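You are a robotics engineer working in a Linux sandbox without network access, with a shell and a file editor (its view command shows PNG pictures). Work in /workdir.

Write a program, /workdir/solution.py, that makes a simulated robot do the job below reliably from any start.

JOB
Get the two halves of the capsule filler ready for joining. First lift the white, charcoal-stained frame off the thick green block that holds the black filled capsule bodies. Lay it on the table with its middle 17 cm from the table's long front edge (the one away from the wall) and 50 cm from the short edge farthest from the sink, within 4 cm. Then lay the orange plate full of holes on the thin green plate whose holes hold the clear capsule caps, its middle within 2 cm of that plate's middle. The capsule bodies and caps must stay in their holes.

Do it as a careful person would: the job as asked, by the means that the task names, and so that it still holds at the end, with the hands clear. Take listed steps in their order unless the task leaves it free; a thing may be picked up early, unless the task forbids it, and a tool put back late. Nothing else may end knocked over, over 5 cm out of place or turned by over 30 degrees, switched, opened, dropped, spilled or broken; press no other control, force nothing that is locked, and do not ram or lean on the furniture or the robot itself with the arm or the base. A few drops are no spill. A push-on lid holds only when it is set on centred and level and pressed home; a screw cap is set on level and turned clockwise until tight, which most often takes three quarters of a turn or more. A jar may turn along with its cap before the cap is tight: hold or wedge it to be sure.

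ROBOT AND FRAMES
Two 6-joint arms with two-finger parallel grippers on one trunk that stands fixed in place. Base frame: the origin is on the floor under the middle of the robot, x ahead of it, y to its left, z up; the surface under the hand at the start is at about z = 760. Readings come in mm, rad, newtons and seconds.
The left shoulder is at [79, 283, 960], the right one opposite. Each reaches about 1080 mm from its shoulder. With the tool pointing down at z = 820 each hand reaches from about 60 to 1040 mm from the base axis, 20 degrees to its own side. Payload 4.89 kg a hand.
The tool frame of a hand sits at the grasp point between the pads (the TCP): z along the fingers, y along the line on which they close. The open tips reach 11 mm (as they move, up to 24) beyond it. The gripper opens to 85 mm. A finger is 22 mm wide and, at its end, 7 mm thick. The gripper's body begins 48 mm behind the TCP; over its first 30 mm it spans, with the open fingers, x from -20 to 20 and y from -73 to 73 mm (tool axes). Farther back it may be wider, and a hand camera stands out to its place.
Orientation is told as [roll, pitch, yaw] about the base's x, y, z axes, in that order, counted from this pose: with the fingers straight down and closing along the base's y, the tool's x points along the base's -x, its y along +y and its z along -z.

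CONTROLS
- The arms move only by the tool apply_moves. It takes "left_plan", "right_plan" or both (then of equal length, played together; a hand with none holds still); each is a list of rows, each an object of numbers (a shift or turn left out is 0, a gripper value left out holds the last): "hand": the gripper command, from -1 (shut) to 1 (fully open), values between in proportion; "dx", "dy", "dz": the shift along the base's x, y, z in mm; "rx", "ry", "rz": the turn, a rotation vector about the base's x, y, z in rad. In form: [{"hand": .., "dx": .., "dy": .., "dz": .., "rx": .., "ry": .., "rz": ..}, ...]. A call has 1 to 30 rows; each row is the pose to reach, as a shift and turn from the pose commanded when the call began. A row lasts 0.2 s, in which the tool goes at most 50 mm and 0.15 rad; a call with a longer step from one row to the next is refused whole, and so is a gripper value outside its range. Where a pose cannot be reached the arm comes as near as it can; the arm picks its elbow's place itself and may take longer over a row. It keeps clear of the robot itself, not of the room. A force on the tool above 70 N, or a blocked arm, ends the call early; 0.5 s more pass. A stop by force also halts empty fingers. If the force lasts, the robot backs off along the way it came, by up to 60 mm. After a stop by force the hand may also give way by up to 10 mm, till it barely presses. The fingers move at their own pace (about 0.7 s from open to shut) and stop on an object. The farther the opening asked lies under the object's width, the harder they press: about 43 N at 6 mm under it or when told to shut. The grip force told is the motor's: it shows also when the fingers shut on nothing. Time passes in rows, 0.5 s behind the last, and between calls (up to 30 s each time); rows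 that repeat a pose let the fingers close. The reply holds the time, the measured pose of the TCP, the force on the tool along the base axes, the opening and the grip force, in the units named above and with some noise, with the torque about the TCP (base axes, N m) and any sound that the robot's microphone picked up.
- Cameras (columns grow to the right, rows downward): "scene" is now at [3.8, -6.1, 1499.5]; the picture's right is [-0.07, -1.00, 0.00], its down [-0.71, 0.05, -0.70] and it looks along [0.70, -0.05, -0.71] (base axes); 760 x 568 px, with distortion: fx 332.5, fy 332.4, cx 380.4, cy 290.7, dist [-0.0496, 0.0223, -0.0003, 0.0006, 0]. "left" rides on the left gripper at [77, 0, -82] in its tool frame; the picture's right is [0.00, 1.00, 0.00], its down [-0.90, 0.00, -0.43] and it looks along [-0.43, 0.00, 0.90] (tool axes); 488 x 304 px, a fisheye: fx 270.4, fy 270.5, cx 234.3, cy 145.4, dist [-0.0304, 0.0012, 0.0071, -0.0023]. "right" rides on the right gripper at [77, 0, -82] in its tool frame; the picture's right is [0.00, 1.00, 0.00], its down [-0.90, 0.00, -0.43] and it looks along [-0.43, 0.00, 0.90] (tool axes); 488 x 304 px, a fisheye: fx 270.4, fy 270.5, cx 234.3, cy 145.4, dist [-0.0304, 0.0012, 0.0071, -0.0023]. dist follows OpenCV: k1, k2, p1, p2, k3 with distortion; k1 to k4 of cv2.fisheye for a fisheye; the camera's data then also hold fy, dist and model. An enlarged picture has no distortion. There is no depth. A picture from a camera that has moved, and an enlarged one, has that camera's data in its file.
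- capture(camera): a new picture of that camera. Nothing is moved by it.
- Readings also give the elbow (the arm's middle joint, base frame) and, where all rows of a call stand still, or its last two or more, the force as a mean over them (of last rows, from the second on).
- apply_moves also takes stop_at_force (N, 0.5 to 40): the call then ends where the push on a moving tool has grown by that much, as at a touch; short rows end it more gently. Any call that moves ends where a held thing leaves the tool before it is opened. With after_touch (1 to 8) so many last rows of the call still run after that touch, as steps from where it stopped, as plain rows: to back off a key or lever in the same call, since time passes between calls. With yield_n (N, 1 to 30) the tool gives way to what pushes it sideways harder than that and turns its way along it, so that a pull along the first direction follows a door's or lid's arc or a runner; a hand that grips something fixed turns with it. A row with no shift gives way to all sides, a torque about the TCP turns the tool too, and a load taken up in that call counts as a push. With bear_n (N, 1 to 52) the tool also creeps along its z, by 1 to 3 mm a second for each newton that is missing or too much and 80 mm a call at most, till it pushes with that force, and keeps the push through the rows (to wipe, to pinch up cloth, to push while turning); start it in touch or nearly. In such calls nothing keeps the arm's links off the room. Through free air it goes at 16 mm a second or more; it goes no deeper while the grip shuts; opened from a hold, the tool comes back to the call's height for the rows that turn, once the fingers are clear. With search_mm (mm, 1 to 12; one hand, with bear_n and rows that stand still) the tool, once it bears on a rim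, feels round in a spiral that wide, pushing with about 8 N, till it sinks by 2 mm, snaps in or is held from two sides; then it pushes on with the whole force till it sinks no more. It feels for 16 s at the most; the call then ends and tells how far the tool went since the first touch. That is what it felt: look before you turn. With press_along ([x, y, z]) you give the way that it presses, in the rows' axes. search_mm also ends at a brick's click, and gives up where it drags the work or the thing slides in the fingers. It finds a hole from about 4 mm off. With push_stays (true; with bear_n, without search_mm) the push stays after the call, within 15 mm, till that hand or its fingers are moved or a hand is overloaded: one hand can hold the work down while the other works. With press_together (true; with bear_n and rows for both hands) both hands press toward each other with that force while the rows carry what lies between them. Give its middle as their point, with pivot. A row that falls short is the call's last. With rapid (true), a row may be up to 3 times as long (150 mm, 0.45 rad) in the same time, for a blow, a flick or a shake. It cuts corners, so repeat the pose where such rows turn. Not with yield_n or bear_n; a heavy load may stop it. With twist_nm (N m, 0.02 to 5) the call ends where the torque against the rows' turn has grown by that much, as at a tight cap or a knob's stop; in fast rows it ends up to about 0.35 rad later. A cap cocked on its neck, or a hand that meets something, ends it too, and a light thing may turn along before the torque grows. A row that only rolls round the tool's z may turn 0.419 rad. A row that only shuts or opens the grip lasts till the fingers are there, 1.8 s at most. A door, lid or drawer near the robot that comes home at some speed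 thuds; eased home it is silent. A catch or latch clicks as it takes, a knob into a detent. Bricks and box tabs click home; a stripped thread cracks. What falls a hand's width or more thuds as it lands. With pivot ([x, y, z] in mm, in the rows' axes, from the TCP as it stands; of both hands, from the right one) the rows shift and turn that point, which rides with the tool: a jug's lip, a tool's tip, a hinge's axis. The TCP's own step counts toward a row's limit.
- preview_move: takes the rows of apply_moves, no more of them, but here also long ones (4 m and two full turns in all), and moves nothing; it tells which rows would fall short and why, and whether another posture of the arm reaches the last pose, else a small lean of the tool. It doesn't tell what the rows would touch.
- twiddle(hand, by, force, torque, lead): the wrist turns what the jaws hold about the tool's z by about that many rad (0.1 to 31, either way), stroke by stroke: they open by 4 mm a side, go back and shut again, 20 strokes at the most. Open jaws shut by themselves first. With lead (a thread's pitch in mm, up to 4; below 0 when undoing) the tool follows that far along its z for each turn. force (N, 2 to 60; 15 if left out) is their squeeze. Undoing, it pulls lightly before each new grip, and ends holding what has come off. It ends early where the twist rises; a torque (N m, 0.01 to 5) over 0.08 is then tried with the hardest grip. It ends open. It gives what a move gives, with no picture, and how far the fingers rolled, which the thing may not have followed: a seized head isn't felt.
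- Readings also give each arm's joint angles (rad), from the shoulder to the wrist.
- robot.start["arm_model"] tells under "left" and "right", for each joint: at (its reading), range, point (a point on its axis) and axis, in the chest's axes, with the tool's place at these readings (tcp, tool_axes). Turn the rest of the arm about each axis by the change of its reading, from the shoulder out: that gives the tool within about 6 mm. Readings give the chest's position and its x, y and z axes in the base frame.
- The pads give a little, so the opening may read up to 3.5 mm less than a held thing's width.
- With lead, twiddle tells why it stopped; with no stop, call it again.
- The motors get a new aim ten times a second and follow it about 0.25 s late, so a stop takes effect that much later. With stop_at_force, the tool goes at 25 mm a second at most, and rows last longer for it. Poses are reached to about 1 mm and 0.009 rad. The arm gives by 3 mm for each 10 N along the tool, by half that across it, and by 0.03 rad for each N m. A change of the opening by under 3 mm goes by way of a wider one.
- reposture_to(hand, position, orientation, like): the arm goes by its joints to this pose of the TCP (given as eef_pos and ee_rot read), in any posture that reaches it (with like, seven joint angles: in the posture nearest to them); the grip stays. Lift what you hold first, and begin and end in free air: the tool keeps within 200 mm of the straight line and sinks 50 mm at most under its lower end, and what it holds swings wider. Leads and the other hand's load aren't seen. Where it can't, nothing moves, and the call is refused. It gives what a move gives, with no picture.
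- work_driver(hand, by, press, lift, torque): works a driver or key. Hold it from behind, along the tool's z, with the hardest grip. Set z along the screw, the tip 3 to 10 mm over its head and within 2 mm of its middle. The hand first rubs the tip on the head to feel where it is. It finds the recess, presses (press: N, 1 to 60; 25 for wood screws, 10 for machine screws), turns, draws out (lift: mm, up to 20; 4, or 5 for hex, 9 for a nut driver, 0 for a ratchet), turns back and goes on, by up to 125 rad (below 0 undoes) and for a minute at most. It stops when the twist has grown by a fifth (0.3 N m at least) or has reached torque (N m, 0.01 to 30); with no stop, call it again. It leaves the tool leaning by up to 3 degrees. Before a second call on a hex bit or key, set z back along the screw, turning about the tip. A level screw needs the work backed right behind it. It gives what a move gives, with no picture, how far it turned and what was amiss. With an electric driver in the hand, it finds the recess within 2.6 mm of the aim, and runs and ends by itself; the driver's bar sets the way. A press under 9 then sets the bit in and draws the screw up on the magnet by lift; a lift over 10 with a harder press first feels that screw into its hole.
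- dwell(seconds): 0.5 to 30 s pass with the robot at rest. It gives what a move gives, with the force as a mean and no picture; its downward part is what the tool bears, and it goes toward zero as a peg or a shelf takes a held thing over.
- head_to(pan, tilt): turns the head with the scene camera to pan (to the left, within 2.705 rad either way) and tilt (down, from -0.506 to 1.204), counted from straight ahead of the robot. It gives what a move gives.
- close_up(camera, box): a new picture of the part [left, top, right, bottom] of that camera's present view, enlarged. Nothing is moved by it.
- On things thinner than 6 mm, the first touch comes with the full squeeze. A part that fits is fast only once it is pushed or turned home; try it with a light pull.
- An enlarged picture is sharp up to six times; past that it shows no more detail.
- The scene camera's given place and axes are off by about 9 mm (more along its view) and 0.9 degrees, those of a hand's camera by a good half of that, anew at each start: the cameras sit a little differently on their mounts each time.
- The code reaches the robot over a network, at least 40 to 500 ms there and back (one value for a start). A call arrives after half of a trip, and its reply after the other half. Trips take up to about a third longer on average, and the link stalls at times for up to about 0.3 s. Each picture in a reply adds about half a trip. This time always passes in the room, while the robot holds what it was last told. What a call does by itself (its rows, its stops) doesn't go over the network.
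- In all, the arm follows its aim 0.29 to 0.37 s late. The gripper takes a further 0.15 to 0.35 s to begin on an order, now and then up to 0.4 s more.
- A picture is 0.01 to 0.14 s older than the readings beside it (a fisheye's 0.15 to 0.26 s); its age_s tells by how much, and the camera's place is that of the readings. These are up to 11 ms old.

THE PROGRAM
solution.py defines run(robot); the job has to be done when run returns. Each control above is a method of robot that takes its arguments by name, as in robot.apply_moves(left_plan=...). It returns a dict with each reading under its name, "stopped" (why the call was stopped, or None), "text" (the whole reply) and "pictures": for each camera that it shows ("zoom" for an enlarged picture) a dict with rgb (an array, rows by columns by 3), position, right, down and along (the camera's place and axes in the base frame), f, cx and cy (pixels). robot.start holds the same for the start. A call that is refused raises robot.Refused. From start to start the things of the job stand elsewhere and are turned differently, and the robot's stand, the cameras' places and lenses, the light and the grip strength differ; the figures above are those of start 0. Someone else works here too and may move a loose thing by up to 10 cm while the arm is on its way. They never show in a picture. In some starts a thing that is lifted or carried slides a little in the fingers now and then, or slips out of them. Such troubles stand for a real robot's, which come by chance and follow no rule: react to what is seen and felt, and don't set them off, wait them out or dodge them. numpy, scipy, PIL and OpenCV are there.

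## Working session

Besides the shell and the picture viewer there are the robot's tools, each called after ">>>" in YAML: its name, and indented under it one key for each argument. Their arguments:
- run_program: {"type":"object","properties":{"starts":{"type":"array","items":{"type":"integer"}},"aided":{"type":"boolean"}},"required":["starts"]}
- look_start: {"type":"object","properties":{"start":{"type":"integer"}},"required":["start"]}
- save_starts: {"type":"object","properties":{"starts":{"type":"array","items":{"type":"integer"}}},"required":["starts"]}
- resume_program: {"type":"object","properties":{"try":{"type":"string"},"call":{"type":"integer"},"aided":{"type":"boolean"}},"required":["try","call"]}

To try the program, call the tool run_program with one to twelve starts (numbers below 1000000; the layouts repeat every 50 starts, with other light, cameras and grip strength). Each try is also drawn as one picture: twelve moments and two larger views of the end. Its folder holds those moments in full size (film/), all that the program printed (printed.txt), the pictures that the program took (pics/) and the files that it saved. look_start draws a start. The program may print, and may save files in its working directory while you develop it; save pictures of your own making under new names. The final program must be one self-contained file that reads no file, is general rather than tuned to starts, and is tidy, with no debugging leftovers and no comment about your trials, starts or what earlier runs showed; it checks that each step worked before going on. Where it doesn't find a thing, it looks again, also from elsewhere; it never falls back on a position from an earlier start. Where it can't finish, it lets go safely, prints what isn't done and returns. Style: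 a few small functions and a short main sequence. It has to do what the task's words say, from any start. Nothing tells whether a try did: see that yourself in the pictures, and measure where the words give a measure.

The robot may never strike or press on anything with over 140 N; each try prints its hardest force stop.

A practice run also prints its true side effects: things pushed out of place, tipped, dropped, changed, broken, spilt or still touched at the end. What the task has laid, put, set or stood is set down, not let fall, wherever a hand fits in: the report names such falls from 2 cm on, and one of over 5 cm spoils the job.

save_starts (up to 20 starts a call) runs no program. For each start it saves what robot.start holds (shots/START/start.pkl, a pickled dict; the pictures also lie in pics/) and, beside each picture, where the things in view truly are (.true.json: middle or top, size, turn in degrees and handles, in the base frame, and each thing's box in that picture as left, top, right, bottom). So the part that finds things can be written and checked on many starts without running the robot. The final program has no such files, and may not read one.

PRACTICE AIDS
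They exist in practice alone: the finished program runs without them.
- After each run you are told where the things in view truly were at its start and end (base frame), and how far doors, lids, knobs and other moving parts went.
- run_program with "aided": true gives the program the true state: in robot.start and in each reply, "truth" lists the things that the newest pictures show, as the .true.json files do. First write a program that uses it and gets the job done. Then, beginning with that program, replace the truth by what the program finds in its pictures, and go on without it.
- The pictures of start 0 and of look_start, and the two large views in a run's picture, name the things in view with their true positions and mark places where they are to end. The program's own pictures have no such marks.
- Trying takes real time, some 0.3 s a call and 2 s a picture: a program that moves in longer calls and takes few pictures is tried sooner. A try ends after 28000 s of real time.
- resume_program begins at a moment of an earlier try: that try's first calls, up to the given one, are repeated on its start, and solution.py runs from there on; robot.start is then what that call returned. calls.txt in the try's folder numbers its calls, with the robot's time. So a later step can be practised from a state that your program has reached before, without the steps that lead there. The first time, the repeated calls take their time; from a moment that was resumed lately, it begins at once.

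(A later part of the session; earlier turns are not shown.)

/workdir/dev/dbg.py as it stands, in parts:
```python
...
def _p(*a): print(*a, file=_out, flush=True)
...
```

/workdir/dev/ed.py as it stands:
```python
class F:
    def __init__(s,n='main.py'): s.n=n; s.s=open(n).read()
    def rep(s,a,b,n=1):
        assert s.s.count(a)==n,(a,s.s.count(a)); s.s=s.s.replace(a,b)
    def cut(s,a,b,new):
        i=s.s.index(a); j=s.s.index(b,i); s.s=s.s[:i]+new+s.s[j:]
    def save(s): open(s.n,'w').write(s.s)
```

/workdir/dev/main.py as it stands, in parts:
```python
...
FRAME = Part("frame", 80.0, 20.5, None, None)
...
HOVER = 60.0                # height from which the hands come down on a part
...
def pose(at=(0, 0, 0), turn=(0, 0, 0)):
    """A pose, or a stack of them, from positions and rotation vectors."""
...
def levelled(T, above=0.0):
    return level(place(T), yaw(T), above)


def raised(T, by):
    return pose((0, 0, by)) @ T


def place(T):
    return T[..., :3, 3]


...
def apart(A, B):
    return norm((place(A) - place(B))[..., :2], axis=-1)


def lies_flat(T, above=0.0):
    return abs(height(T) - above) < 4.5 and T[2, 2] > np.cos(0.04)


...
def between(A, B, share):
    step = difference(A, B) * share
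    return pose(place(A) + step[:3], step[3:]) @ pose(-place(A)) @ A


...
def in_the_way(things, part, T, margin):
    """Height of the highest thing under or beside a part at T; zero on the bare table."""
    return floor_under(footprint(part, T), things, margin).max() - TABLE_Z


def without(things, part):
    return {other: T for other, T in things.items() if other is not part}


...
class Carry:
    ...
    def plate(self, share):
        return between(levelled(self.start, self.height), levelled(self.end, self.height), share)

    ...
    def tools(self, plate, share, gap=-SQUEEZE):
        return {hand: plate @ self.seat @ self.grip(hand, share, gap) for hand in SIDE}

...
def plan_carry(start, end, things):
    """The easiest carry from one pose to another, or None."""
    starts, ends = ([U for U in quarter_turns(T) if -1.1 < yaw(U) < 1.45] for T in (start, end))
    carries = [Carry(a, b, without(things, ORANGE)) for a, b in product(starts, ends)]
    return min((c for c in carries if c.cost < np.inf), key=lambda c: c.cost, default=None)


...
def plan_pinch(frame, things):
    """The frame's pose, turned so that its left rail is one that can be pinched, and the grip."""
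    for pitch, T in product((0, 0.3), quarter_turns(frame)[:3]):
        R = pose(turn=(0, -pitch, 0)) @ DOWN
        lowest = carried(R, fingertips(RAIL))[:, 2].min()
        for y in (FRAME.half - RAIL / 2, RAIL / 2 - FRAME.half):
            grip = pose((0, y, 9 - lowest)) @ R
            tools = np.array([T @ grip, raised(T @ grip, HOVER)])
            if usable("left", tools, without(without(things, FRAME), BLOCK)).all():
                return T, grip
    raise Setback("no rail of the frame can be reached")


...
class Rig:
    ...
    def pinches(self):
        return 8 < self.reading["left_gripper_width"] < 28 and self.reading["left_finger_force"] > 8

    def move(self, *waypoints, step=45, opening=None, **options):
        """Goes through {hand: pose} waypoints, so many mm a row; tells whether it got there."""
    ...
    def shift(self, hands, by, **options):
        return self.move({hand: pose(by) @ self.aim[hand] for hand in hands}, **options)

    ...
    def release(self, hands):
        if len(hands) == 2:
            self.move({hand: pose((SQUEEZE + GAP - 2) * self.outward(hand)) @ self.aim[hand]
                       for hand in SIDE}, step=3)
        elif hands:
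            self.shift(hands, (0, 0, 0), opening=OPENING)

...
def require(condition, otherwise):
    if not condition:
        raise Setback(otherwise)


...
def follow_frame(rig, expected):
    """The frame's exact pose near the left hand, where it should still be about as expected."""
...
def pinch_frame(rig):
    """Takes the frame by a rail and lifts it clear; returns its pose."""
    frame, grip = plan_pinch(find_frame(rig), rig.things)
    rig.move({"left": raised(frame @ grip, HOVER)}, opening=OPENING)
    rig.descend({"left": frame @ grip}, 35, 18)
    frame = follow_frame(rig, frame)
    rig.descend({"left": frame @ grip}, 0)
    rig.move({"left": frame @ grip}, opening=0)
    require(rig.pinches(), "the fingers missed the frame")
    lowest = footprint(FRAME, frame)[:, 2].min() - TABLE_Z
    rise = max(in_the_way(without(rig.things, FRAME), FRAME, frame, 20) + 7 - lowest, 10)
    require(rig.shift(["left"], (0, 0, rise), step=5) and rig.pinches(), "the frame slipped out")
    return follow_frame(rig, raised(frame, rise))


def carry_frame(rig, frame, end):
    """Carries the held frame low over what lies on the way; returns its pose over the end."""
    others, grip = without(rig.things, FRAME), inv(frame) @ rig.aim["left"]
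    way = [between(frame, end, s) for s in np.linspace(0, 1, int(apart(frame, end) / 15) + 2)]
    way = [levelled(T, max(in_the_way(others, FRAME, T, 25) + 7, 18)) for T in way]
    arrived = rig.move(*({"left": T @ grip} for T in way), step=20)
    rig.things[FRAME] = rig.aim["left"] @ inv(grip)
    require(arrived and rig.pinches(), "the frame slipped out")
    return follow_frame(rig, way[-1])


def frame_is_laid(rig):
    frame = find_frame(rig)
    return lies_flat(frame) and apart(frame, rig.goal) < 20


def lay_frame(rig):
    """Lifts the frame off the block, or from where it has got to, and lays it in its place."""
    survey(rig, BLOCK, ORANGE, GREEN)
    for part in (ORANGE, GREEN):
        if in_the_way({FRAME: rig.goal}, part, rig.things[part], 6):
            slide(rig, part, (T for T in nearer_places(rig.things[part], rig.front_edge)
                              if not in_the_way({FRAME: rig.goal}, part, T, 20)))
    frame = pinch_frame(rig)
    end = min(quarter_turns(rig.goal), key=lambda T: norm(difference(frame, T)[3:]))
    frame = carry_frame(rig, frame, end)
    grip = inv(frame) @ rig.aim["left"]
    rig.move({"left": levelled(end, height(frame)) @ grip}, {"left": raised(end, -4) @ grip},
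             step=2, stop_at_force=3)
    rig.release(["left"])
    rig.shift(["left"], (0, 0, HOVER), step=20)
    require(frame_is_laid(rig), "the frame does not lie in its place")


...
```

>>> run_program:
  starts: [15,20,6,17,22,24]
  aided: true

```text
start 15: the program ran to its end; ended at 242 s after 156 calls; force stops 0; side effects: none; picture: runs/011_start15/film.png
truly, at the start (base frame, mm): powder guard frame middle [910.0, 250.0, 802.0], turned -90.0 degrees; work table top [930.0, -50.0, 760.0], turned -90.0 degrees; middle plate middle [725.0, 51.0, 764.0], turned 75.0 degrees; capping plate face top [928.0, -298.0, 772.0], turned -32.0 degrees; sprung hole plate middle [910.0, 250.0, 793.0], slid to -0.0 (shut 0.0, open 14.0); body plate middle [910.0, 250.0, 784.0], turned -90.0 degrees; capping plate middle [928.0, -298.0, 766.0], turned -32.0 degrees
truly, at the end (base frame, mm): powder guard frame middle [651.0, 247.0, 770.0], turned -90.0 degrees; work table top [930.0, -50.0, 760.0], turned -90.0 degrees; middle plate middle [922.0, -295.0, 776.0], turned 59.0 degrees; capping plate face top [922.0, -296.0, 772.0], turned -31.0 degrees
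truly, parts that move: sprung hole plate slides from 0 (shut) to 14 (open) mm: -0 at the start, -0 to -0 on the way, -0 at the end
slid cap plate [-44.2  21.1   0. ]
stack_plates: the orange plate is not where it was
slid orange plate [-18.3   0.4   0. ]
slid orange plate [ 39.3 -17.3   0.4]
Done: the frame lies in its place and the orange plate on the cap plate.

start 20: the program ran to its end; ended at 201 s after 135 calls; force stops 0; side effects: none; picture: runs/011_start20/film.png
truly, at the start (base frame, mm): powder guard frame middle [860.0, 200.0, 802.0], turned -90.0 degrees; work table top [880.0, -100.0, 760.0], turned -90.0 degrees; middle plate middle [584.0, -71.0, 764.0], turned -137.0 degrees; capping plate face top [903.0, -366.0, 772.0], turned 117.0 degrees; capping plate middle [903.0, -366.0, 766.0], turned 117.0 degrees; sprung hole plate middle [860.0, 200.0, 793.0], slid to -0.0 (shut 0.0, open 14.0)
truly, at the end (base frame, mm): powder guard frame middle [600.0, 195.0, 770.0], turned -89.0 degrees; work table top [880.0, -100.0, 760.0], turned -90.0 degrees; middle plate middle [897.0, -357.0, 776.0], turned -152.0 degrees; capping plate face top [896.0, -356.0, 772.0], turned 118.0 degrees
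truly, parts that move: sprung hole plate slides from 0 (shut) to 14 (open) mm: -0 at the start, -0 to -0 on the way, -0 at the end; kitchen scale tare button slides from 0 (shut) to 2 (open) mm: -0 at the start, -0 to -0 on the way, -0 at the end
slid cap plate [-31.2  37.6   0. ]
slid orange plate [ 24.6 -28.2   0.2]
Done: the frame lies in its place and the orange plate on the cap plate.

start 6: the program ran to its end; ended at 185 s after 116 calls; force stops 0; side effects: none; picture: runs/011_start6/film.png
truly, at the start (base frame, mm): powder guard frame middle [860.0, 200.0, 802.0], turned -90.0 degrees; work table top [880.0, -100.0, 760.0], turned -90.0 degrees; middle plate middle [866.0, -4.0, 764.0], turned -7.0 degrees; capping plate face top [810.0, -383.0, 772.0], turned 113.0 degrees; capping plate middle [810.0, -383.0, 766.0], turned 113.0 degrees; sprung hole plate middle [860.0, 200.0, 793.0], slid to -0.0 (shut 0.0, open 14.0); body plate middle [860.0, 200.0, 784.0], turned -90.0 degrees
truly, at the end (base frame, mm): powder guard frame middle [600.0, 197.0, 770.0], turned -90.0 degrees; work table top [880.0, -100.0, 760.0], turned -90.0 degrees; middle plate middle [809.0, -383.0, 776.0], turned 23.0 degrees; capping plate face top [810.0, -383.0, 772.0], turned 113.0 degrees
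truly, parts that move: sprung hole plate slides from 0 (shut) to 14 (open) mm: -0 at the start, -0 to -0 on the way, -0 at the end
slid orange plate [-12.2 -15.    0. ]
Done: the frame lies in its place and the orange plate on the cap plate.

start 17: the program ran to its end; ended at 126 s after 102 calls; force stops 0; side effects: none; picture: runs/011_start17/film.png
truly, at the start (base frame, mm): powder guard frame middle [860.0, 300.0, 802.0], turned -90.0 degrees; work table top [880.0, 0.0, 760.0], turned -90.0 degrees; middle plate middle [838.0, 67.0, 764.0], turned 43.0 degrees; capping plate face top [686.0, -168.0, 772.0], turned 69.0 degrees; capping plate middle [686.0, -168.0, 766.0], turned 69.0 degrees
truly, at the end (base frame, mm): powder guard frame middle [597.0, 297.0, 770.0], turned -90.0 degrees; work table top [880.0, 0.0, 760.0], turned -90.0 degrees; middle plate middle [686.0, -168.0, 776.0], turned 69.0 degrees; capping plate face top [686.0, -168.0, 772.0], turned 69.0 degrees; pill box's Monday lid middle [772.0, -704.0, 784.0], turned to -0.0 degrees (shut 0.0, open 125.0)
truly, parts that move: pill box's Monday lid turns from 0 (shut) to 125 (open) degrees: -0 at the start, -0 to -0 on the way, -0 at the end; sprung hole plate slides from 0 (shut) to 14 (open) mm: -0 at the start, -0 to -0 on the way, -0 at the end
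Done: the frame lies in its place and the orange plate on the cap plate.

start 22: the program ran to its end; ended at 200 s after 163 calls; force stops 0; side effects: none; picture: runs/011_start22/film.png
truly, at the start (base frame, mm): powder guard frame middle [910.0, 250.0, 802.0], turned -90.0 degrees; work table top [930.0, -50.0, 760.0], turned -90.0 degrees; middle plate middle [807.0, 42.0, 764.0], turned 163.0 degrees; capping plate face top [673.0, -198.0, 772.0], turned -133.0 degrees; capping plate middle [673.0, -198.0, 766.0], turned -133.0 degrees; sprung hole plate middle [910.0, 250.0, 793.0], slid to -0.0 (shut 0.0, open 14.0); body plate middle [910.0, 250.0, 784.0], turned -90.0 degrees
truly, at the end (base frame, mm): powder guard frame middle [647.0, 244.0, 770.0], turned -91.0 degrees; work table top [930.0, -50.0, 760.0], turned -90.0 degrees; middle plate middle [673.0, -198.0, 776.0], turned 137.0 degrees; capping plate face top [673.0, -198.0, 772.0], turned -132.0 degrees
truly, parts that move: sprung hole plate slides from 0 (shut) to 14 (open) mm: -0 at the start, -0 to -0 on the way, -0 at the end
lay_frame: the frame slipped out
lay_frame: the frame slipped out
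lay_frame: the frame is not where it should be
Done: the frame lies in its place and the orange plate on the cap plate.

start 24: the program ran to its end; ended at 268 s after 156 calls; force stops 0; side effects: none; picture: runs/011_start24/film.png
truly, at the start (base frame, mm): powder guard frame middle [860.0, 300.0, 802.0], turned -90.0 degrees; work table top [880.0, 0.0, 760.0], turned -90.0 degrees; middle plate middle [802.0, 31.0, 764.0], turned 35.0 degrees; capping plate face top [865.0, -200.0, 772.0], turned 159.0 degrees; sprung hole plate middle [860.0, 300.0, 793.0], slid to -0.0 (shut 0.0, open 14.0); body plate middle [860.0, 300.0, 784.0], turned -90.0 degrees; pin tamper middle [965.0, 545.0, 779.0], turned -114.0 degrees; capping plate middle [865.0, -200.0, 766.0], turned 159.0 degrees
truly, at the end (base frame, mm): powder guard frame middle [600.0, 301.0, 770.0], turned -90.0 degrees; work table top [880.0, 0.0, 760.0], turned -90.0 degrees; middle plate middle [864.0, -199.0, 776.0], turned 69.0 degrees; capping plate face top [865.0, -200.0, 772.0], turned 159.0 degrees; pill box's Monday lid middle [772.0, -704.0, 784.0], turned to -0.0 degrees (shut 0.0, open 125.0)
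truly, parts that move: sprung hole plate slides from 0 (shut) to 14 (open) mm: -0 at the start, -0 to -0 on the way, -0 at the end; pill box's Monday lid turns from 0 (shut) to 125 (open) degrees: -0 at the start, -0 to -0 on the way, -0 at the end
lay_frame: the frame slipped out
lay_frame: the frame slipped out
lay_frame: the frame slipped out
Done: the frame lies in its place and the orange plate on the cap plate.
```

```bash
cd /workdir; head -1 runs/011_start22/dbg.txt; for s in 22 24; do echo == $s; sed -n '/find_frame/,/^plan/p' runs/011_start$s/dbg.txt | grep -v 'holes\|park\|descend' | cut -c1-150; done
```

```text
/workdir/runs/011_start22 ['stopped', 'text', 't', 'left_eef_pos', 'left_ee_rot', 'left_force', 'left_wrist_torque', 'left_gripper_width', 'left_finger_force', 'left_joint angles', 'left_elbow', 'right_eef_pos', 'right_ee_rot', 'right_force', 'right_wrist_torque', 'right_gripper_width', 'right_finger_force', 'right_joint angles', 'right_elbow', 'chest position', 'chest axes', 'head pan, tilt', 'truth', 'pictures', 'arm_model']
== 22
  #38 31.9 find_frame l[859.5, 324.2, 921.1] F[0.2, -0.5, -0.5] w84.6
14 edges frame 33750 -> (909.4,249.8,h31.2,y0.1,t0.4) 0.56 2.2s  true [910.0, 250.0, 802.0] 0.0 0
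  #41 37.0 pinch_frame l[909.3, 321.7, 885.4] F[0.0, 0.2, -0.2] w39.3
15 edges frame 27 -> (910.5,250.0,h30.8,y-0.1,t0.1) 0.49 1.0s  true [910.0, 250.0, 802.0] 0.0 0
  #47 46.9 pinch_frame l[911.0, 322.1, 824.7] F[0.1, -0.6, -0.6] w15.1
  #48 49.4 pinch_frame l[910.8, 321.2, 848.6] F[0.3, 0.2, -0.2] w0.0
     > stopped in row 7 (left hand): the held thing left the tool; the commanded pose is now the measured one
SETBACK the frame slipped out
  #49 51.4 let_go l[910.8, 320.9, 909.1] F[-0.5, -0.7, -0.3] w0.0
  #58 60.2 find_frame l[857.7, 322.8, 921.0] F[0.0, 0.3, 0.2] w84.9
22 edges frame 33750 -> (909.4,248.7,h30.5,y-0.1,t0.3) 0.56 1.9s  true [909.0, 250.0, 802.0] 0.0 0
  #61 65.1 pinch_frame l[909.2, 320.9, 882.9] F[-0.8, 0.2, -0.1] w39.7
23 edges frame 27 -> (909.7,250.2,h30.8,y-0.2,t0.3) 0.49 0.9s  true [909.0, 250.0, 802.0] 0.0 0
  #67 74.8 pinch_frame l[909.9, 321.5, 824.1] F[-0.6, 0.4, 1.3] w15.1
  #68 77.0 pinch_frame l[909.7, 321.4, 849.0] F[-0.2, -0.1, -0.2] w15.1
24 edges frame 27 -> (912.1,248.6,h54.0,y-0.4,t0.7) 0.47 0.9s  true [909.0, 249.0, 827.0] 0.0 0
  #71 82.9 carry_frame l[656.9, 319.8, 814.7] F[0.7, 0.1, -0.1] w0.0
     > stopped in row 22 (left hand): the held thing left the tool; the commanded pose is now the measured one
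SETBACK the frame slipped out
  #72 84.8 let_go l[657.3, 319.5, 875.2] F[-0.1, -0.2, -0.8] w0.0
  #80 91.5 find_frame l[606.0, 319.5, 921.3] F[-0.2, 0.2, 0.0] w84.7
30 edges frame 33750 -> (721.3,248.5,h-0.9,y-0.0,t0.3) 0.57 2.1s  true [721.0, 249.0, 770.0] 0.0 0
  #83 96.5 pinch_frame l[720.9, 319.5, 852.4] F[0.8, -0.2, -0.8] w40.1
31 edges frame 27 -> (725.3,239.3,h13.6,y-1.4,t9.5) 0.12 1.0s  true [724.0, 334.0, 770.0] 1.0 0
SETBACK the frame is not where it should be
  #88 104.3 let_go l[721.1, 320.1, 870.6] F[0.0, 0.6, 0.2] w40.1
  #96 111.5 find_frame l[668.9, 321.1, 921.2] F[0.0, 0.3, -0.2] w85.3
37 edges frame 33750 -> (723.6,334.8,h-0.1,y0.2,t1.2) 0.51 2.1s  true [724.0, 334.0, 770.0] 1.0 0
  #99 116.5 pinch_frame l[723.5, 407.7, 851.3] F[-0.3, 0.2, -0.2] w39.8
38 edges frame 27 -> (724.4,333.2,h-2.5,y0.3,t1.3) 0.43 1.1s  true [724.0, 334.0, 770.0] 1.0 0
  #105 126.3 pinch_frame l[724.7, 405.2, 790.2] F[0.4, 0.0, 0.3] w15.6
  #106 128.0 pinch_frame l[724.5, 405.2, 801.6] F[0.0, 0.7, -0.6] w15.6
39 edges frame 27 -> (723.5,332.0,h11.6,y1.0,t0.4) 0.38 1.1s  true [724.0, 332.0, 782.0] 0.0 0
  #109 132.2 carry_frame l[653.0, 321.2, 807.7] F[-0.4, 0.0, -0.3] w15.6
40 edges frame 27 -> (653.9,249.8,h11.1,y-0.7,t3.4) 0.39 1.0s  true [651.0, 248.0, 789.0] 89.0 1
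  #112 137.4 lay_frame l[648.6, 318.1, 794.6] F[0.3, -0.1, 0.1] w15.6
     > stopped in row 17 (left hand): the force on the tool changed by as much as was asked; the commanded pose now lies on the row's line, as far alo
  #113 139.3 release l[648.6, 318.1, 794.5] F[-1.3, 0.5, -0.1] w40.3
  #114 141.2 lay_frame l[648.2, 317.9, 854.8] F[0.1, 1.0, -0.4] w40.3
  #115 143.9 find_frame l[600.9, 323.6, 921.5] F[-0.5, -0.4, -0.4] w85.2
41 edges frame 33750 -> (647.3,243.6,h-0.9,y-0.3,t0.2) 0.57 1.9s  true [647.0, 244.0, 770.0] 89.0 0
plan (807.3,41.2,h0.0,y-16.8,t0.0) (674.0,-199.3,h12.0,y-42.4,t0.0) {'left': array([15., 15., 20.]), 'right': array([22., 22.,  0.])} 37 0.1s
== 24
  #36 48.9 find_frame l[825.7, 375.3, 923.9] F[0.2, 1.1, 0.3] w85.0
12 edges frame 33750 -> (859.0,300.7,h31.2,y0.1,t0.2) 0.59 1.8s  true [860.0, 300.0, 802.0] 0.0 0
  #39 55.0 pinch_frame l[858.3, 372.8, 885.0] F[-0.2, 0.2, -0.5] w40.0
13 edges frame 27 -> (859.7,300.3,h30.7,y-0.4,t0.3) 0.47 1.0s  true [860.0, 300.0, 802.0] 0.0 0
  #45 67.5 pinch_frame l[861.1, 372.0, 824.0] F[0.3, -0.2, 0.7] w15.0
  #46 69.9 pinch_frame l[859.9, 372.2, 849.4] F[0.3, 0.0, -0.4] w0.0
SETBACK the frame slipped out
  #47 71.0 let_go l[860.0, 372.2, 848.9] F[0.2, 0.3, -0.8] w0.0
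     > stopped in row 1 (left hand): the held thing left the tool; the commanded pose is now the measured one
  #55 82.7 find_frame l[807.2, 372.4, 923.4] F[0.5, 0.7, 0.0] w85.3
19 edges frame 33750 -> (858.3,301.2,h31.4,y-0.3,t0.2) 0.57 2.0s  true [860.0, 300.0, 802.0] 0.0 0
  #58 89.0 pinch_frame l[859.0, 373.5, 885.1] F[-0.1, -0.3, 0.2] w39.4
20 edges frame 27 -> (858.8,300.5,h30.9,y-0.2,t0.2) 0.47 1.0s  true [860.0, 300.0, 802.0] 0.0 0
  #64 101.3 pinch_frame l[858.8, 372.5, 823.7] F[-0.3, -1.1, 0.0] w15.0
  #65 103.8 pinch_frame l[857.3, 371.9, 848.8] F[0.2, 1.2, 0.3] w0.0
SETBACK the frame slipped out
  #66 104.8 let_go l[857.6, 371.9, 847.9] F[0.6, 0.2, -0.6] w0.0
     > stopped in row 1 (left hand): the held thing left the tool; the commanded pose is now the measured one
  #74 116.5 find_frame l[806.2, 378.0, 924.0] F[0.7, -0.9, 0.0] w85.1
26 edges frame 33750 -> (858.5,300.0,h30.4,y-0.5,t0.4) 0.58 2.0s  true [859.0, 300.0, 802.0] 0.0 0
  #77 122.8 pinch_frame l[858.2, 372.5, 883.7] F[0.9, 0.6, 0.0] w40.3
27 edges frame 27 -> (858.2,300.5,h31.3,y-0.3,t0.2) 0.47 1.1s  true [859.0, 300.0, 802.0] 0.0 0
  #83 135.3 pinch_frame l[859.5, 371.5, 824.2] F[-0.4, 0.6, 0.5] w15.0
  #84 137.8 pinch_frame l[858.5, 371.6, 850.0] F[-0.5, 0.1, -0.6] w15.0
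28 edges frame 27 -> (859.8,299.0,h54.8,y-0.8,t1.1) 0.42 1.0s  true [858.0, 299.0, 827.0] 0.0 0
  #87 145.7 carry_frame l[596.9, 374.2, 815.0] F[0.5, -0.5, -0.1] w0.0
     > stopped in row 22 (left hand): the held thing left the tool; the commanded pose is now the measured one
SETBACK the frame slipped out
  #88 148.0 let_go l[596.3, 373.4, 874.9] F[0.0, 0.5, 0.2] w0.0
  #94 156.9 find_frame l[548.5, 372.5, 923.1] F[-0.2, -0.1, -0.6] w85.2
32 edges frame 33750 -> (625.8,303.4,h-0.4,y0.8,t0.2) 0.60 2.0s  true [627.0, 303.0, 770.0] 1.0 0
  #97 163.2 pinch_frame l[625.7, 375.1, 852.4] F[-0.4, -1.1, -1.0] w40.2
33 edges frame 27 -> (626.3,303.5,h-3.2,y0.6,t1.1) 0.43 1.0s  true [627.0, 303.0, 770.0] 1.0 0
  #103 175.2 pinch_frame l[626.5, 374.8, 790.6] F[0.4, -0.4, -0.6] w15.2
  #104 177.3 pinch_frame l[625.7, 374.7, 802.8] F[0.2, 0.2, -0.1] w15.2
34 edges frame 27 -> (626.9,301.9,h11.4,y0.3,t0.5) 0.38 1.0s  true [627.0, 302.0, 782.0] 1.0 0
  #107 181.6 carry_frame l[597.3, 372.0, 810.7] F[1.1, -0.4, -0.1] w15.2
35 edges frame 27 -> (598.4,299.4,h18.0,y0.3,t0.2) 0.37 1.0s  true [599.0, 300.0, 790.0] 1.0 1
  #110 187.7 lay_frame l[599.5, 373.5, 790.3] F[-0.6, -1.1, 0.3] w15.2
     > stopped in row 15 (left hand): the force on the tool changed by as much as was asked; the commanded pose now lies on the row's line, as far alo
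  #111 190.0 release l[599.6, 373.5, 790.4] F[0.3, -0.3, 0.0] w40.8
  #112 192.2 lay_frame l[600.1, 374.6, 850.2] F[-0.1, -0.4, 0.5] w40.8
  #113 195.3 find_frame l[545.4, 374.4, 923.1] F[0.3, 0.0, 0.4] w84.9
36 edges frame 33750 -> (599.5,302.1,h-0.6,y0.2,t0.1) 0.58 1.9s  true [600.0, 301.0, 770.0] 0.0 0
plan (800.7,31.4,h0.0,y-54.5,t0.0) (864.1,-199.5,h12.0,y-21.0,t0.0) {'left': array([22., 22., 30.]), 'right': array([22., 22.,  0.])} 47 0.1s
```

```bash
cd /workdir/dev; python - <<'E'
from ed import F
f=F()
f.cut('def carry_frame','def frame_is_laid','''def carry_frame(rig, frame, end):
    """Carries the held frame low over what lies on the way and sets it down at the end."""
    others, grip = without(rig.things, FRAME), inv(frame) @ rig.aim["left"]
    way = [between(frame, end, s) for s in np.linspace(0, 1, int(apart(frame, end) / 15) + 2)]
    way = [levelled(T, max(in_the_way(others, FRAME, T, 25) + 7, 15)) for T in way]
    arrived = rig.move(*({"left": T @ grip} for T in way), step=20)
    rig.things[FRAME] = rig.aim["left"] @ inv(grip)
    require(arrived and rig.pinches(), "the frame slipped out")
    rig.move({"left": raised(end, -10) @ grip}, step=2, stop_at_force=3)
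    rig.release(["left"])
    rig.shift(["left"], (0, 0, HOVER), step=20)


''')
f.cut('''    frame = carry_frame(rig, frame, end)''','''    require(frame_is_laid''','''    carry_frame(rig, frame, end)
''')
f.rep('''            grip = pose((0, y, 9 - lowest)) @ R''','''            grip = pose((0, y, (5 if lies_flat(frame) else 9) - lowest)) @ R''')
f.rep('''    frame = follow_frame(rig, frame)
    rig.descend''','''    seen = follow_frame(rig, frame)
    frame = levelled(seen) if lies_flat(frame) else seen
    rig.descend''')
f.rep('tries=6','tries=10')
f.save()
E
cat >> dbg.py <<'E'
import os
_S = int(os.getcwd().split('start')[-1]) if 'start' in os.getcwd() else 0
_FAULT, _PAR, _DONE = _S // 1000, _S // 50 % 20, []
_carry_frame, _move_orange, _carry_orange = carry_frame, move_orange, carry_orange
def carry_frame(rig, frame, end):
    if _FAULT == 1 and not _DONE:
        _DONE.append(1); rig.shift(['left'], (-10 * _PAR, 0, 0), step=20); rig.shift(['left'], (0, 0, 0), opening=24); rig.shift(['left'], (0, 0, 0), opening=0)
        rig.things[FRAME] = pose((-10 * _PAR - 40, 0, 0)) @ frame
        require(False, 'FAULT dropped')
    return _carry_frame(rig, frame, end)
def move_orange(rig, carry, first, last):
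    if _FAULT == 2 and not _DONE and last >= (_PAR + 1) / 20:
        s = (_PAR + 1) / 20
        _DONE.append(1); _move_orange(rig, carry, first, s); rig.move(carry.tools(carry.plate(s), s, 4), step=3)
        require(False, 'FAULT dropped')
    return _move_orange(rig, carry, first, last)
def carry_orange(rig, carry, onto=None):
    if _FAULT in (3, 4) and not _DONE:
        _DONE.append(1); a = _PAR * np.pi / 4; d = pose((np.cos(a), np.sin(a), 0)); d[:3, 3] *= 60 if _PAR < 8 else 95
        carry = plan_carry(carry.start, d @ carry.end, rig.things); _p('FAULT', place(d))
        return _carry_orange(rig, carry, d @ onto if _FAULT == 3 else None)
    return _carry_orange(rig, carry, onto)
if _FAULT == 1: stack_plates = lambda rig: None
if _FAULT > 1: lay_frame = lambda rig: None
E
cd ..; cat dev/main.py dev/dbg.py > solution.py; python -c "
for l,p in ((3,1),(5,3),(7,5),(11,7),(13,9),(14,12),(16,14),(18,15)): print(1000+50*p+l,end=', ')"
```

```text
1053, 1155, 1257, 1361, 1463, 1614, 1716, 1768, 
```

>>> run_program:
  starts: [1053,1155,1257,1361,1463,1614,1716,1768]
  aided: true

```text
start 1053: the program ran to its end; ended at 139 s after 79 calls; force stops 0; side effects: none; picture: runs/012_start1053/film.png
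truly, at the start (base frame, mm): powder guard frame middle [860.0, 200.0, 802.0], turned -90.0 degrees; work table top [880.0, -100.0, 760.0], turned -90.0 degrees; middle plate middle [724.0, -31.0, 764.0], turned -3.0 degrees; capping plate face top [710.0, -227.0, 772.0], turned -168.0 degrees; capping plate middle [710.0, -227.0, 766.0], turned -168.0 degrees; sprung hole plate middle [860.0, 200.0, 793.0], slid to -0.0 (shut 0.0, open 14.0); body plate middle [860.0, 200.0, 784.0], turned -90.0 degrees; pin tamper middle [965.0, 445.0, 779.0], turned -114.0 degrees; dusting brush middle [850.0, 615.0, 765.0], turned -10.0 degrees
truly, at the end (base frame, mm): powder guard frame middle [600.0, 201.0, 770.0], turned -91.0 degrees; work table top [880.0, -100.0, 760.0], turned -90.0 degrees; middle plate middle [724.0, -31.0, 764.0], turned -3.0 degrees; capping plate face top [710.0, -227.0, 772.0], turned -168.0 degrees
truly, parts that move: sprung hole plate slides from 0 (shut) to 14 (open) mm: -0 at the start, -0 to -0 on the way, -0 at the end
lay_frame: FAULT dropped
Done: the frame lies in its place and the orange plate on the cap plate.

start 1155: the program ran to its end; ended at 104 s after 80 calls; force stops 0; side effects: none; picture: runs/012_start1155/film.png
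truly, at the start (base frame, mm): powder guard frame middle [860.0, 250.0, 802.0], turned -90.0 degrees; work table top [880.0, -50.0, 760.0], turned -90.0 degrees; middle plate middle [711.0, 55.0, 764.0], turned 5.0 degrees; capping plate face top [704.0, -345.0, 772.0], turned -5.0 degrees; capping plate middle [704.0, -345.0, 766.0], turned -5.0 degrees; sprung hole plate middle [860.0, 250.0, 793.0], slid to -0.0 (shut 0.0, open 14.0); body plate middle [860.0, 250.0, 784.0], turned -90.0 degrees
truly, at the end (base frame, mm): powder guard frame middle [601.0, 248.0, 770.0], turned -90.0 degrees; work table top [880.0, -50.0, 760.0], turned -90.0 degrees; middle plate middle [711.0, 55.0, 764.0], turned 5.0 degrees; capping plate face top [704.0, -345.0, 772.0], turned -5.0 degrees
truly, parts that move: sprung hole plate slides from 0 (shut) to 14 (open) mm: -0 at the start, -0 to -0 on the way, -0 at the end
lay_frame: FAULT dropped
Done: the frame lies in its place and the orange plate on the cap plate.

start 1257: the program ran to its end; ended at 119 s after 80 calls; force stops 0; side effects: none; picture: runs/012_start1257/film.png
truly, at the start (base frame, mm): powder guard frame middle [910.0, 250.0, 802.0], turned -90.0 degrees; work table top [930.0, -50.0, 760.0], turned -90.0 degrees; middle plate middle [781.0, 7.0, 764.0], turned -117.0 degrees; capping plate face top [842.0, -218.0, 772.0], turned 19.0 degrees; capping plate middle [842.0, -218.0, 766.0], turned 19.0 degrees; sprung hole plate middle [910.0, 250.0, 793.0], slid to -0.0 (shut 0.0, open 14.0); body plate middle [910.0, 250.0, 784.0], turned -90.0 degrees
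truly, at the end (base frame, mm): powder guard frame middle [649.0, 248.0, 770.0], turned -90.0 degrees; work table top [930.0, -50.0, 760.0], turned -90.0 degrees; middle plate middle [781.0, 7.0, 764.0], turned -117.0 degrees; capping plate face top [842.0, -218.0, 772.0], turned 19.0 degrees
truly, parts that move: sprung hole plate slides from 0 (shut) to 14 (open) mm: -0 at the start, -0 to -0 on the way, -0 at the end
lay_frame: FAULT dropped
Done: the frame lies in its place and the orange plate on the cap plate.

start 1361: the program ran to its end; ended at 110 s after 80 calls; force stops 0; side effects: none; picture: runs/012_start1361/film.png
truly, at the start (base frame, mm): powder guard frame middle [910.0, 300.0, 802.0], turned -90.0 degrees; work table top [930.0, 0.0, 760.0], turned -90.0 degrees; middle plate middle [756.0, 48.0, 764.0], turned 145.0 degrees; capping plate face top [803.0, -176.0, 772.0], turned -117.0 degrees; capping plate middle [803.0, -176.0, 766.0], turned -117.0 degrees
truly, at the end (base frame, mm): powder guard frame middle [647.0, 300.0, 770.0], turned -90.0 degrees; work table top [930.0, 0.0, 760.0], turned -90.0 degrees; middle plate middle [756.0, 48.0, 764.0], turned 145.0 degrees; capping plate face top [803.0, -176.0, 772.0], turned -117.0 degrees
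truly, parts that move: sprung hole plate slides from 0 (shut) to 14 (open) mm: -0 at the start, -0 to -0 on the way, -0 at the end
lay_frame: FAULT dropped
Done: the frame lies in its place and the orange plate on the cap plate.

start 1463: the program ran to its end; ended at 440 s after 280 calls; force stops 0; side effects: body plate was pushed out of place; picture: runs/012_start1463/film.png
truly, at the start (base frame, mm): powder guard frame middle [910.0, 250.0, 802.0], turned -90.0 degrees; work table top [930.0, -50.0, 760.0], turned -90.0 degrees; middle plate middle [880.0, -86.0, 764.0], turned -136.0 degrees; capping plate face top [682.0, -350.0, 772.0], turned 86.0 degrees; sprung hole plate middle [910.0, 250.0, 793.0], slid to -0.0 (shut 0.0, open 14.0); body plate middle [910.0, 250.0, 784.0], turned -90.0 degrees; capping plate middle [682.0, -350.0, 766.0], turned 86.0 degrees; pin tamper middle [1015.0, 495.0, 779.0], turned -114.0 degrees
truly, at the end (base frame, mm): powder guard frame middle [648.0, 252.0, 788.0], turned -90.0 degrees; work table top [930.0, -50.0, 760.0], turned -90.0 degrees; middle plate middle [880.0, -86.0, 764.0], turned -136.0 degrees; capping plate face top [682.0, -350.0, 772.0], turned 86.0 degrees; capping plate middle [682.0, -350.0, 766.0], turned 86.0 degrees
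truly, parts that move: sprung hole plate slides from 0 (shut) to 14 (open) mm: -0 at the start, -0 to -0 on the way, -0 at the end
lay_frame: FAULT dropped
lay_frame: the frame does not lie in its place
lay_frame: the frame does not lie in its place
lay_frame: the frame does not lie in its place
lay_frame: the frame does not lie in its place
lay_frame: the frame does not lie in its place
lay_frame: the frame slipped out
lay_frame: the frame does not lie in its place
lay_frame: the frame slipped out
lay_frame: the frame does not lie in its place
Not done: the frame is not in its place, nor the orange plate on the cap plate.

start 1614: the program ran to its end; ended at 119 s after 80 calls; force stops 0; side effects: none; picture: runs/012_start1614/film.png
truly, at the start (base frame, mm): powder guard frame middle [810.0, 250.0, 802.0], turned -90.0 degrees; work table top [830.0, -50.0, 760.0], turned -90.0 degrees; middle plate middle [576.0, 7.0, 764.0], turned -79.0 degrees; capping plate face top [797.0, -208.0, 772.0], turned 68.0 degrees; sprung hole plate middle [810.0, 250.0, 793.0], slid to -0.0 (shut 0.0, open 14.0); body plate middle [810.0, 250.0, 784.0], turned -90.0 degrees; capping plate middle [797.0, -208.0, 766.0], turned 68.0 degrees; pin tamper middle [915.0, 495.0, 779.0], turned -114.0 degrees
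truly, at the end (base frame, mm): powder guard frame middle [551.0, 247.0, 770.0], turned -90.0 degrees; work table top [830.0, -50.0, 760.0], turned -90.0 degrees; middle plate middle [576.0, 7.0, 764.0], turned -79.0 degrees; capping plate face top [797.0, -208.0, 772.0], turned 68.0 degrees; kitchen scale tare button middle [750.0, -619.0, 779.0], slid to -0.0 (shut 0.0, open 2.0); pill box's Monday lid middle [722.0, -754.0, 784.0], turned to -0.0 degrees (shut 0.0, open 125.0); pill box's Tuesday lid middle [748.0, -755.0, 784.0], turned to -0.0 degrees (shut 0.0, open 125.0)
truly, parts that move: sprung hole plate slides from 0 (shut) to 14 (open) mm: -0 at the start, -0 to -0 on the way, -0 at the end; kitchen scale tare button slides from 0 (shut) to 2 (open) mm: -0 at the start, -0 to -0 on the way, -0 at the end; pill box's Monday lid turns from 0 (shut) to 125 (open) degrees: -0 at the start, -0 to -0 on the way, -0 at the end; pill box's Tuesday lid turns from 0 (shut) to 125 (open) degrees: -0 at the start, -0 to -0 on the way, -0 at the end
lay_frame: FAULT dropped
Done: the frame lies in its place and the orange plate on the cap plate.

start 1716: the program ran to its end; ended at 106 s after 83 calls; force stops 0; side effects: none; picture: runs/012_start1716/film.png
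truly, at the start (base frame, mm): powder guard frame middle [810.0, 250.0, 802.0], turned -90.0 degrees; work table top [830.0, -50.0, 760.0], turned -90.0 degrees; middle plate middle [620.0, -26.0, 764.0], turned 158.0 degrees; capping plate face top [575.0, -300.0, 772.0], turned 131.0 degrees; capping plate middle [575.0, -300.0, 766.0], turned 131.0 degrees; sprung hole plate middle [810.0, 250.0, 793.0], slid to -0.0 (shut 0.0, open 14.0); body plate middle [810.0, 250.0, 784.0], turned -90.0 degrees
truly, at the end (base frame, mm): powder guard frame middle [549.0, 251.0, 770.0], turned -90.0 degrees; work table top [830.0, -50.0, 760.0], turned -90.0 degrees; middle plate middle [620.0, -26.0, 764.0], turned 158.0 degrees; capping plate face top [575.0, -300.0, 772.0], turned 131.0 degrees; kitchen scale tare button middle [750.0, -619.0, 779.0], slid to -0.0 (shut 0.0, open 2.0); pill box's Monday lid middle [722.0, -754.0, 784.0], turned to -0.0 degrees (shut 0.0, open 125.0); capping plate middle [575.0, -300.0, 766.0], turned 131.0 degrees; pill box's Tuesday lid middle [748.0, -755.0, 784.0], turned to -0.0 degrees (shut 0.0, open 125.0)
truly, parts that move: sprung hole plate slides from 0 (shut) to 14 (open) mm: -0 at the start, -0 to -0 on the way, -0 at the end; kitchen scale tare button slides from 0 (shut) to 2 (open) mm: -0 at the start, -0 to -0 on the way, -0 at the end; pill box's Monday lid turns from 0 (shut) to 125 (open) degrees: -0 at the start, -0 to -0 on the way, -0 at the end; pill box's Tuesday lid turns from 0 (shut) to 125 (open) degrees: -0 at the start, -0 to -0 on the way, -0 at the end
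lay_frame: FAULT dropped
Done: the frame lies in its place and the orange plate on the cap plate.

start 1768: the program ran to its end; ended at 122 s after 77 calls; force stops 0; side effects: none; picture: runs/012_start1768/film.png
truly, at the start (base frame, mm): powder guard frame middle [810.0, 250.0, 802.0], turned -90.0 degrees; work table top [830.0, -50.0, 760.0], turned -90.0 degrees; middle plate middle [736.0, -30.0, 764.0], turned 98.0 degrees; capping plate face top [833.0, -295.0, 772.0], turned 28.0 degrees; sprung hole plate middle [810.0, 250.0, 793.0], slid to -0.0 (shut 0.0, open 14.0); body plate middle [810.0, 250.0, 784.0], turned -90.0 degrees; capping plate middle [833.0, -295.0, 766.0], turned 28.0 degrees; pin tamper middle [915.0, 495.0, 779.0], turned -114.0 degrees; dusting brush middle [800.0, 665.0, 765.0], turned -10.0 degrees
truly, at the end (base frame, mm): powder guard frame middle [551.0, 249.0, 770.0], turned -91.0 degrees; work table top [830.0, -50.0, 760.0], turned -90.0 degrees; middle plate middle [736.0, -30.0, 764.0], turned 98.0 degrees; capping plate face top [833.0, -295.0, 772.0], turned 28.0 degrees; kitchen scale tare button middle [750.0, -619.0, 779.0], slid to -0.0 (shut 0.0, open 2.0); pill box's Monday lid middle [722.0, -754.0, 784.0], turned to -0.0 degrees (shut 0.0, open 125.0); pill box's Tuesday lid middle [748.0, -755.0, 784.0], turned to -0.0 degrees (shut 0.0, open 125.0)
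truly, parts that move: sprung hole plate slides from 0 (shut) to 14 (open) mm: -0 at the start, -0 to -0 on the way, -0 at the end; kitchen scale tare button slides from 0 (shut) to 2 (open) mm: -0 at the start, -0 to -0 on the way, -0 at the end; pill box's Monday lid turns from 0 (shut) to 125 (open) degrees: -0 at the start, -0 to -0 on the way, -0 at the end; pill box's Tuesday lid turns from 0 (shut) to 125 (open) degrees: -0 at the start, -0 to -0 on the way, -0 at the end
lay_frame: FAULT dropped
Done: the frame lies in its place and the orange plate on the cap plate.
```

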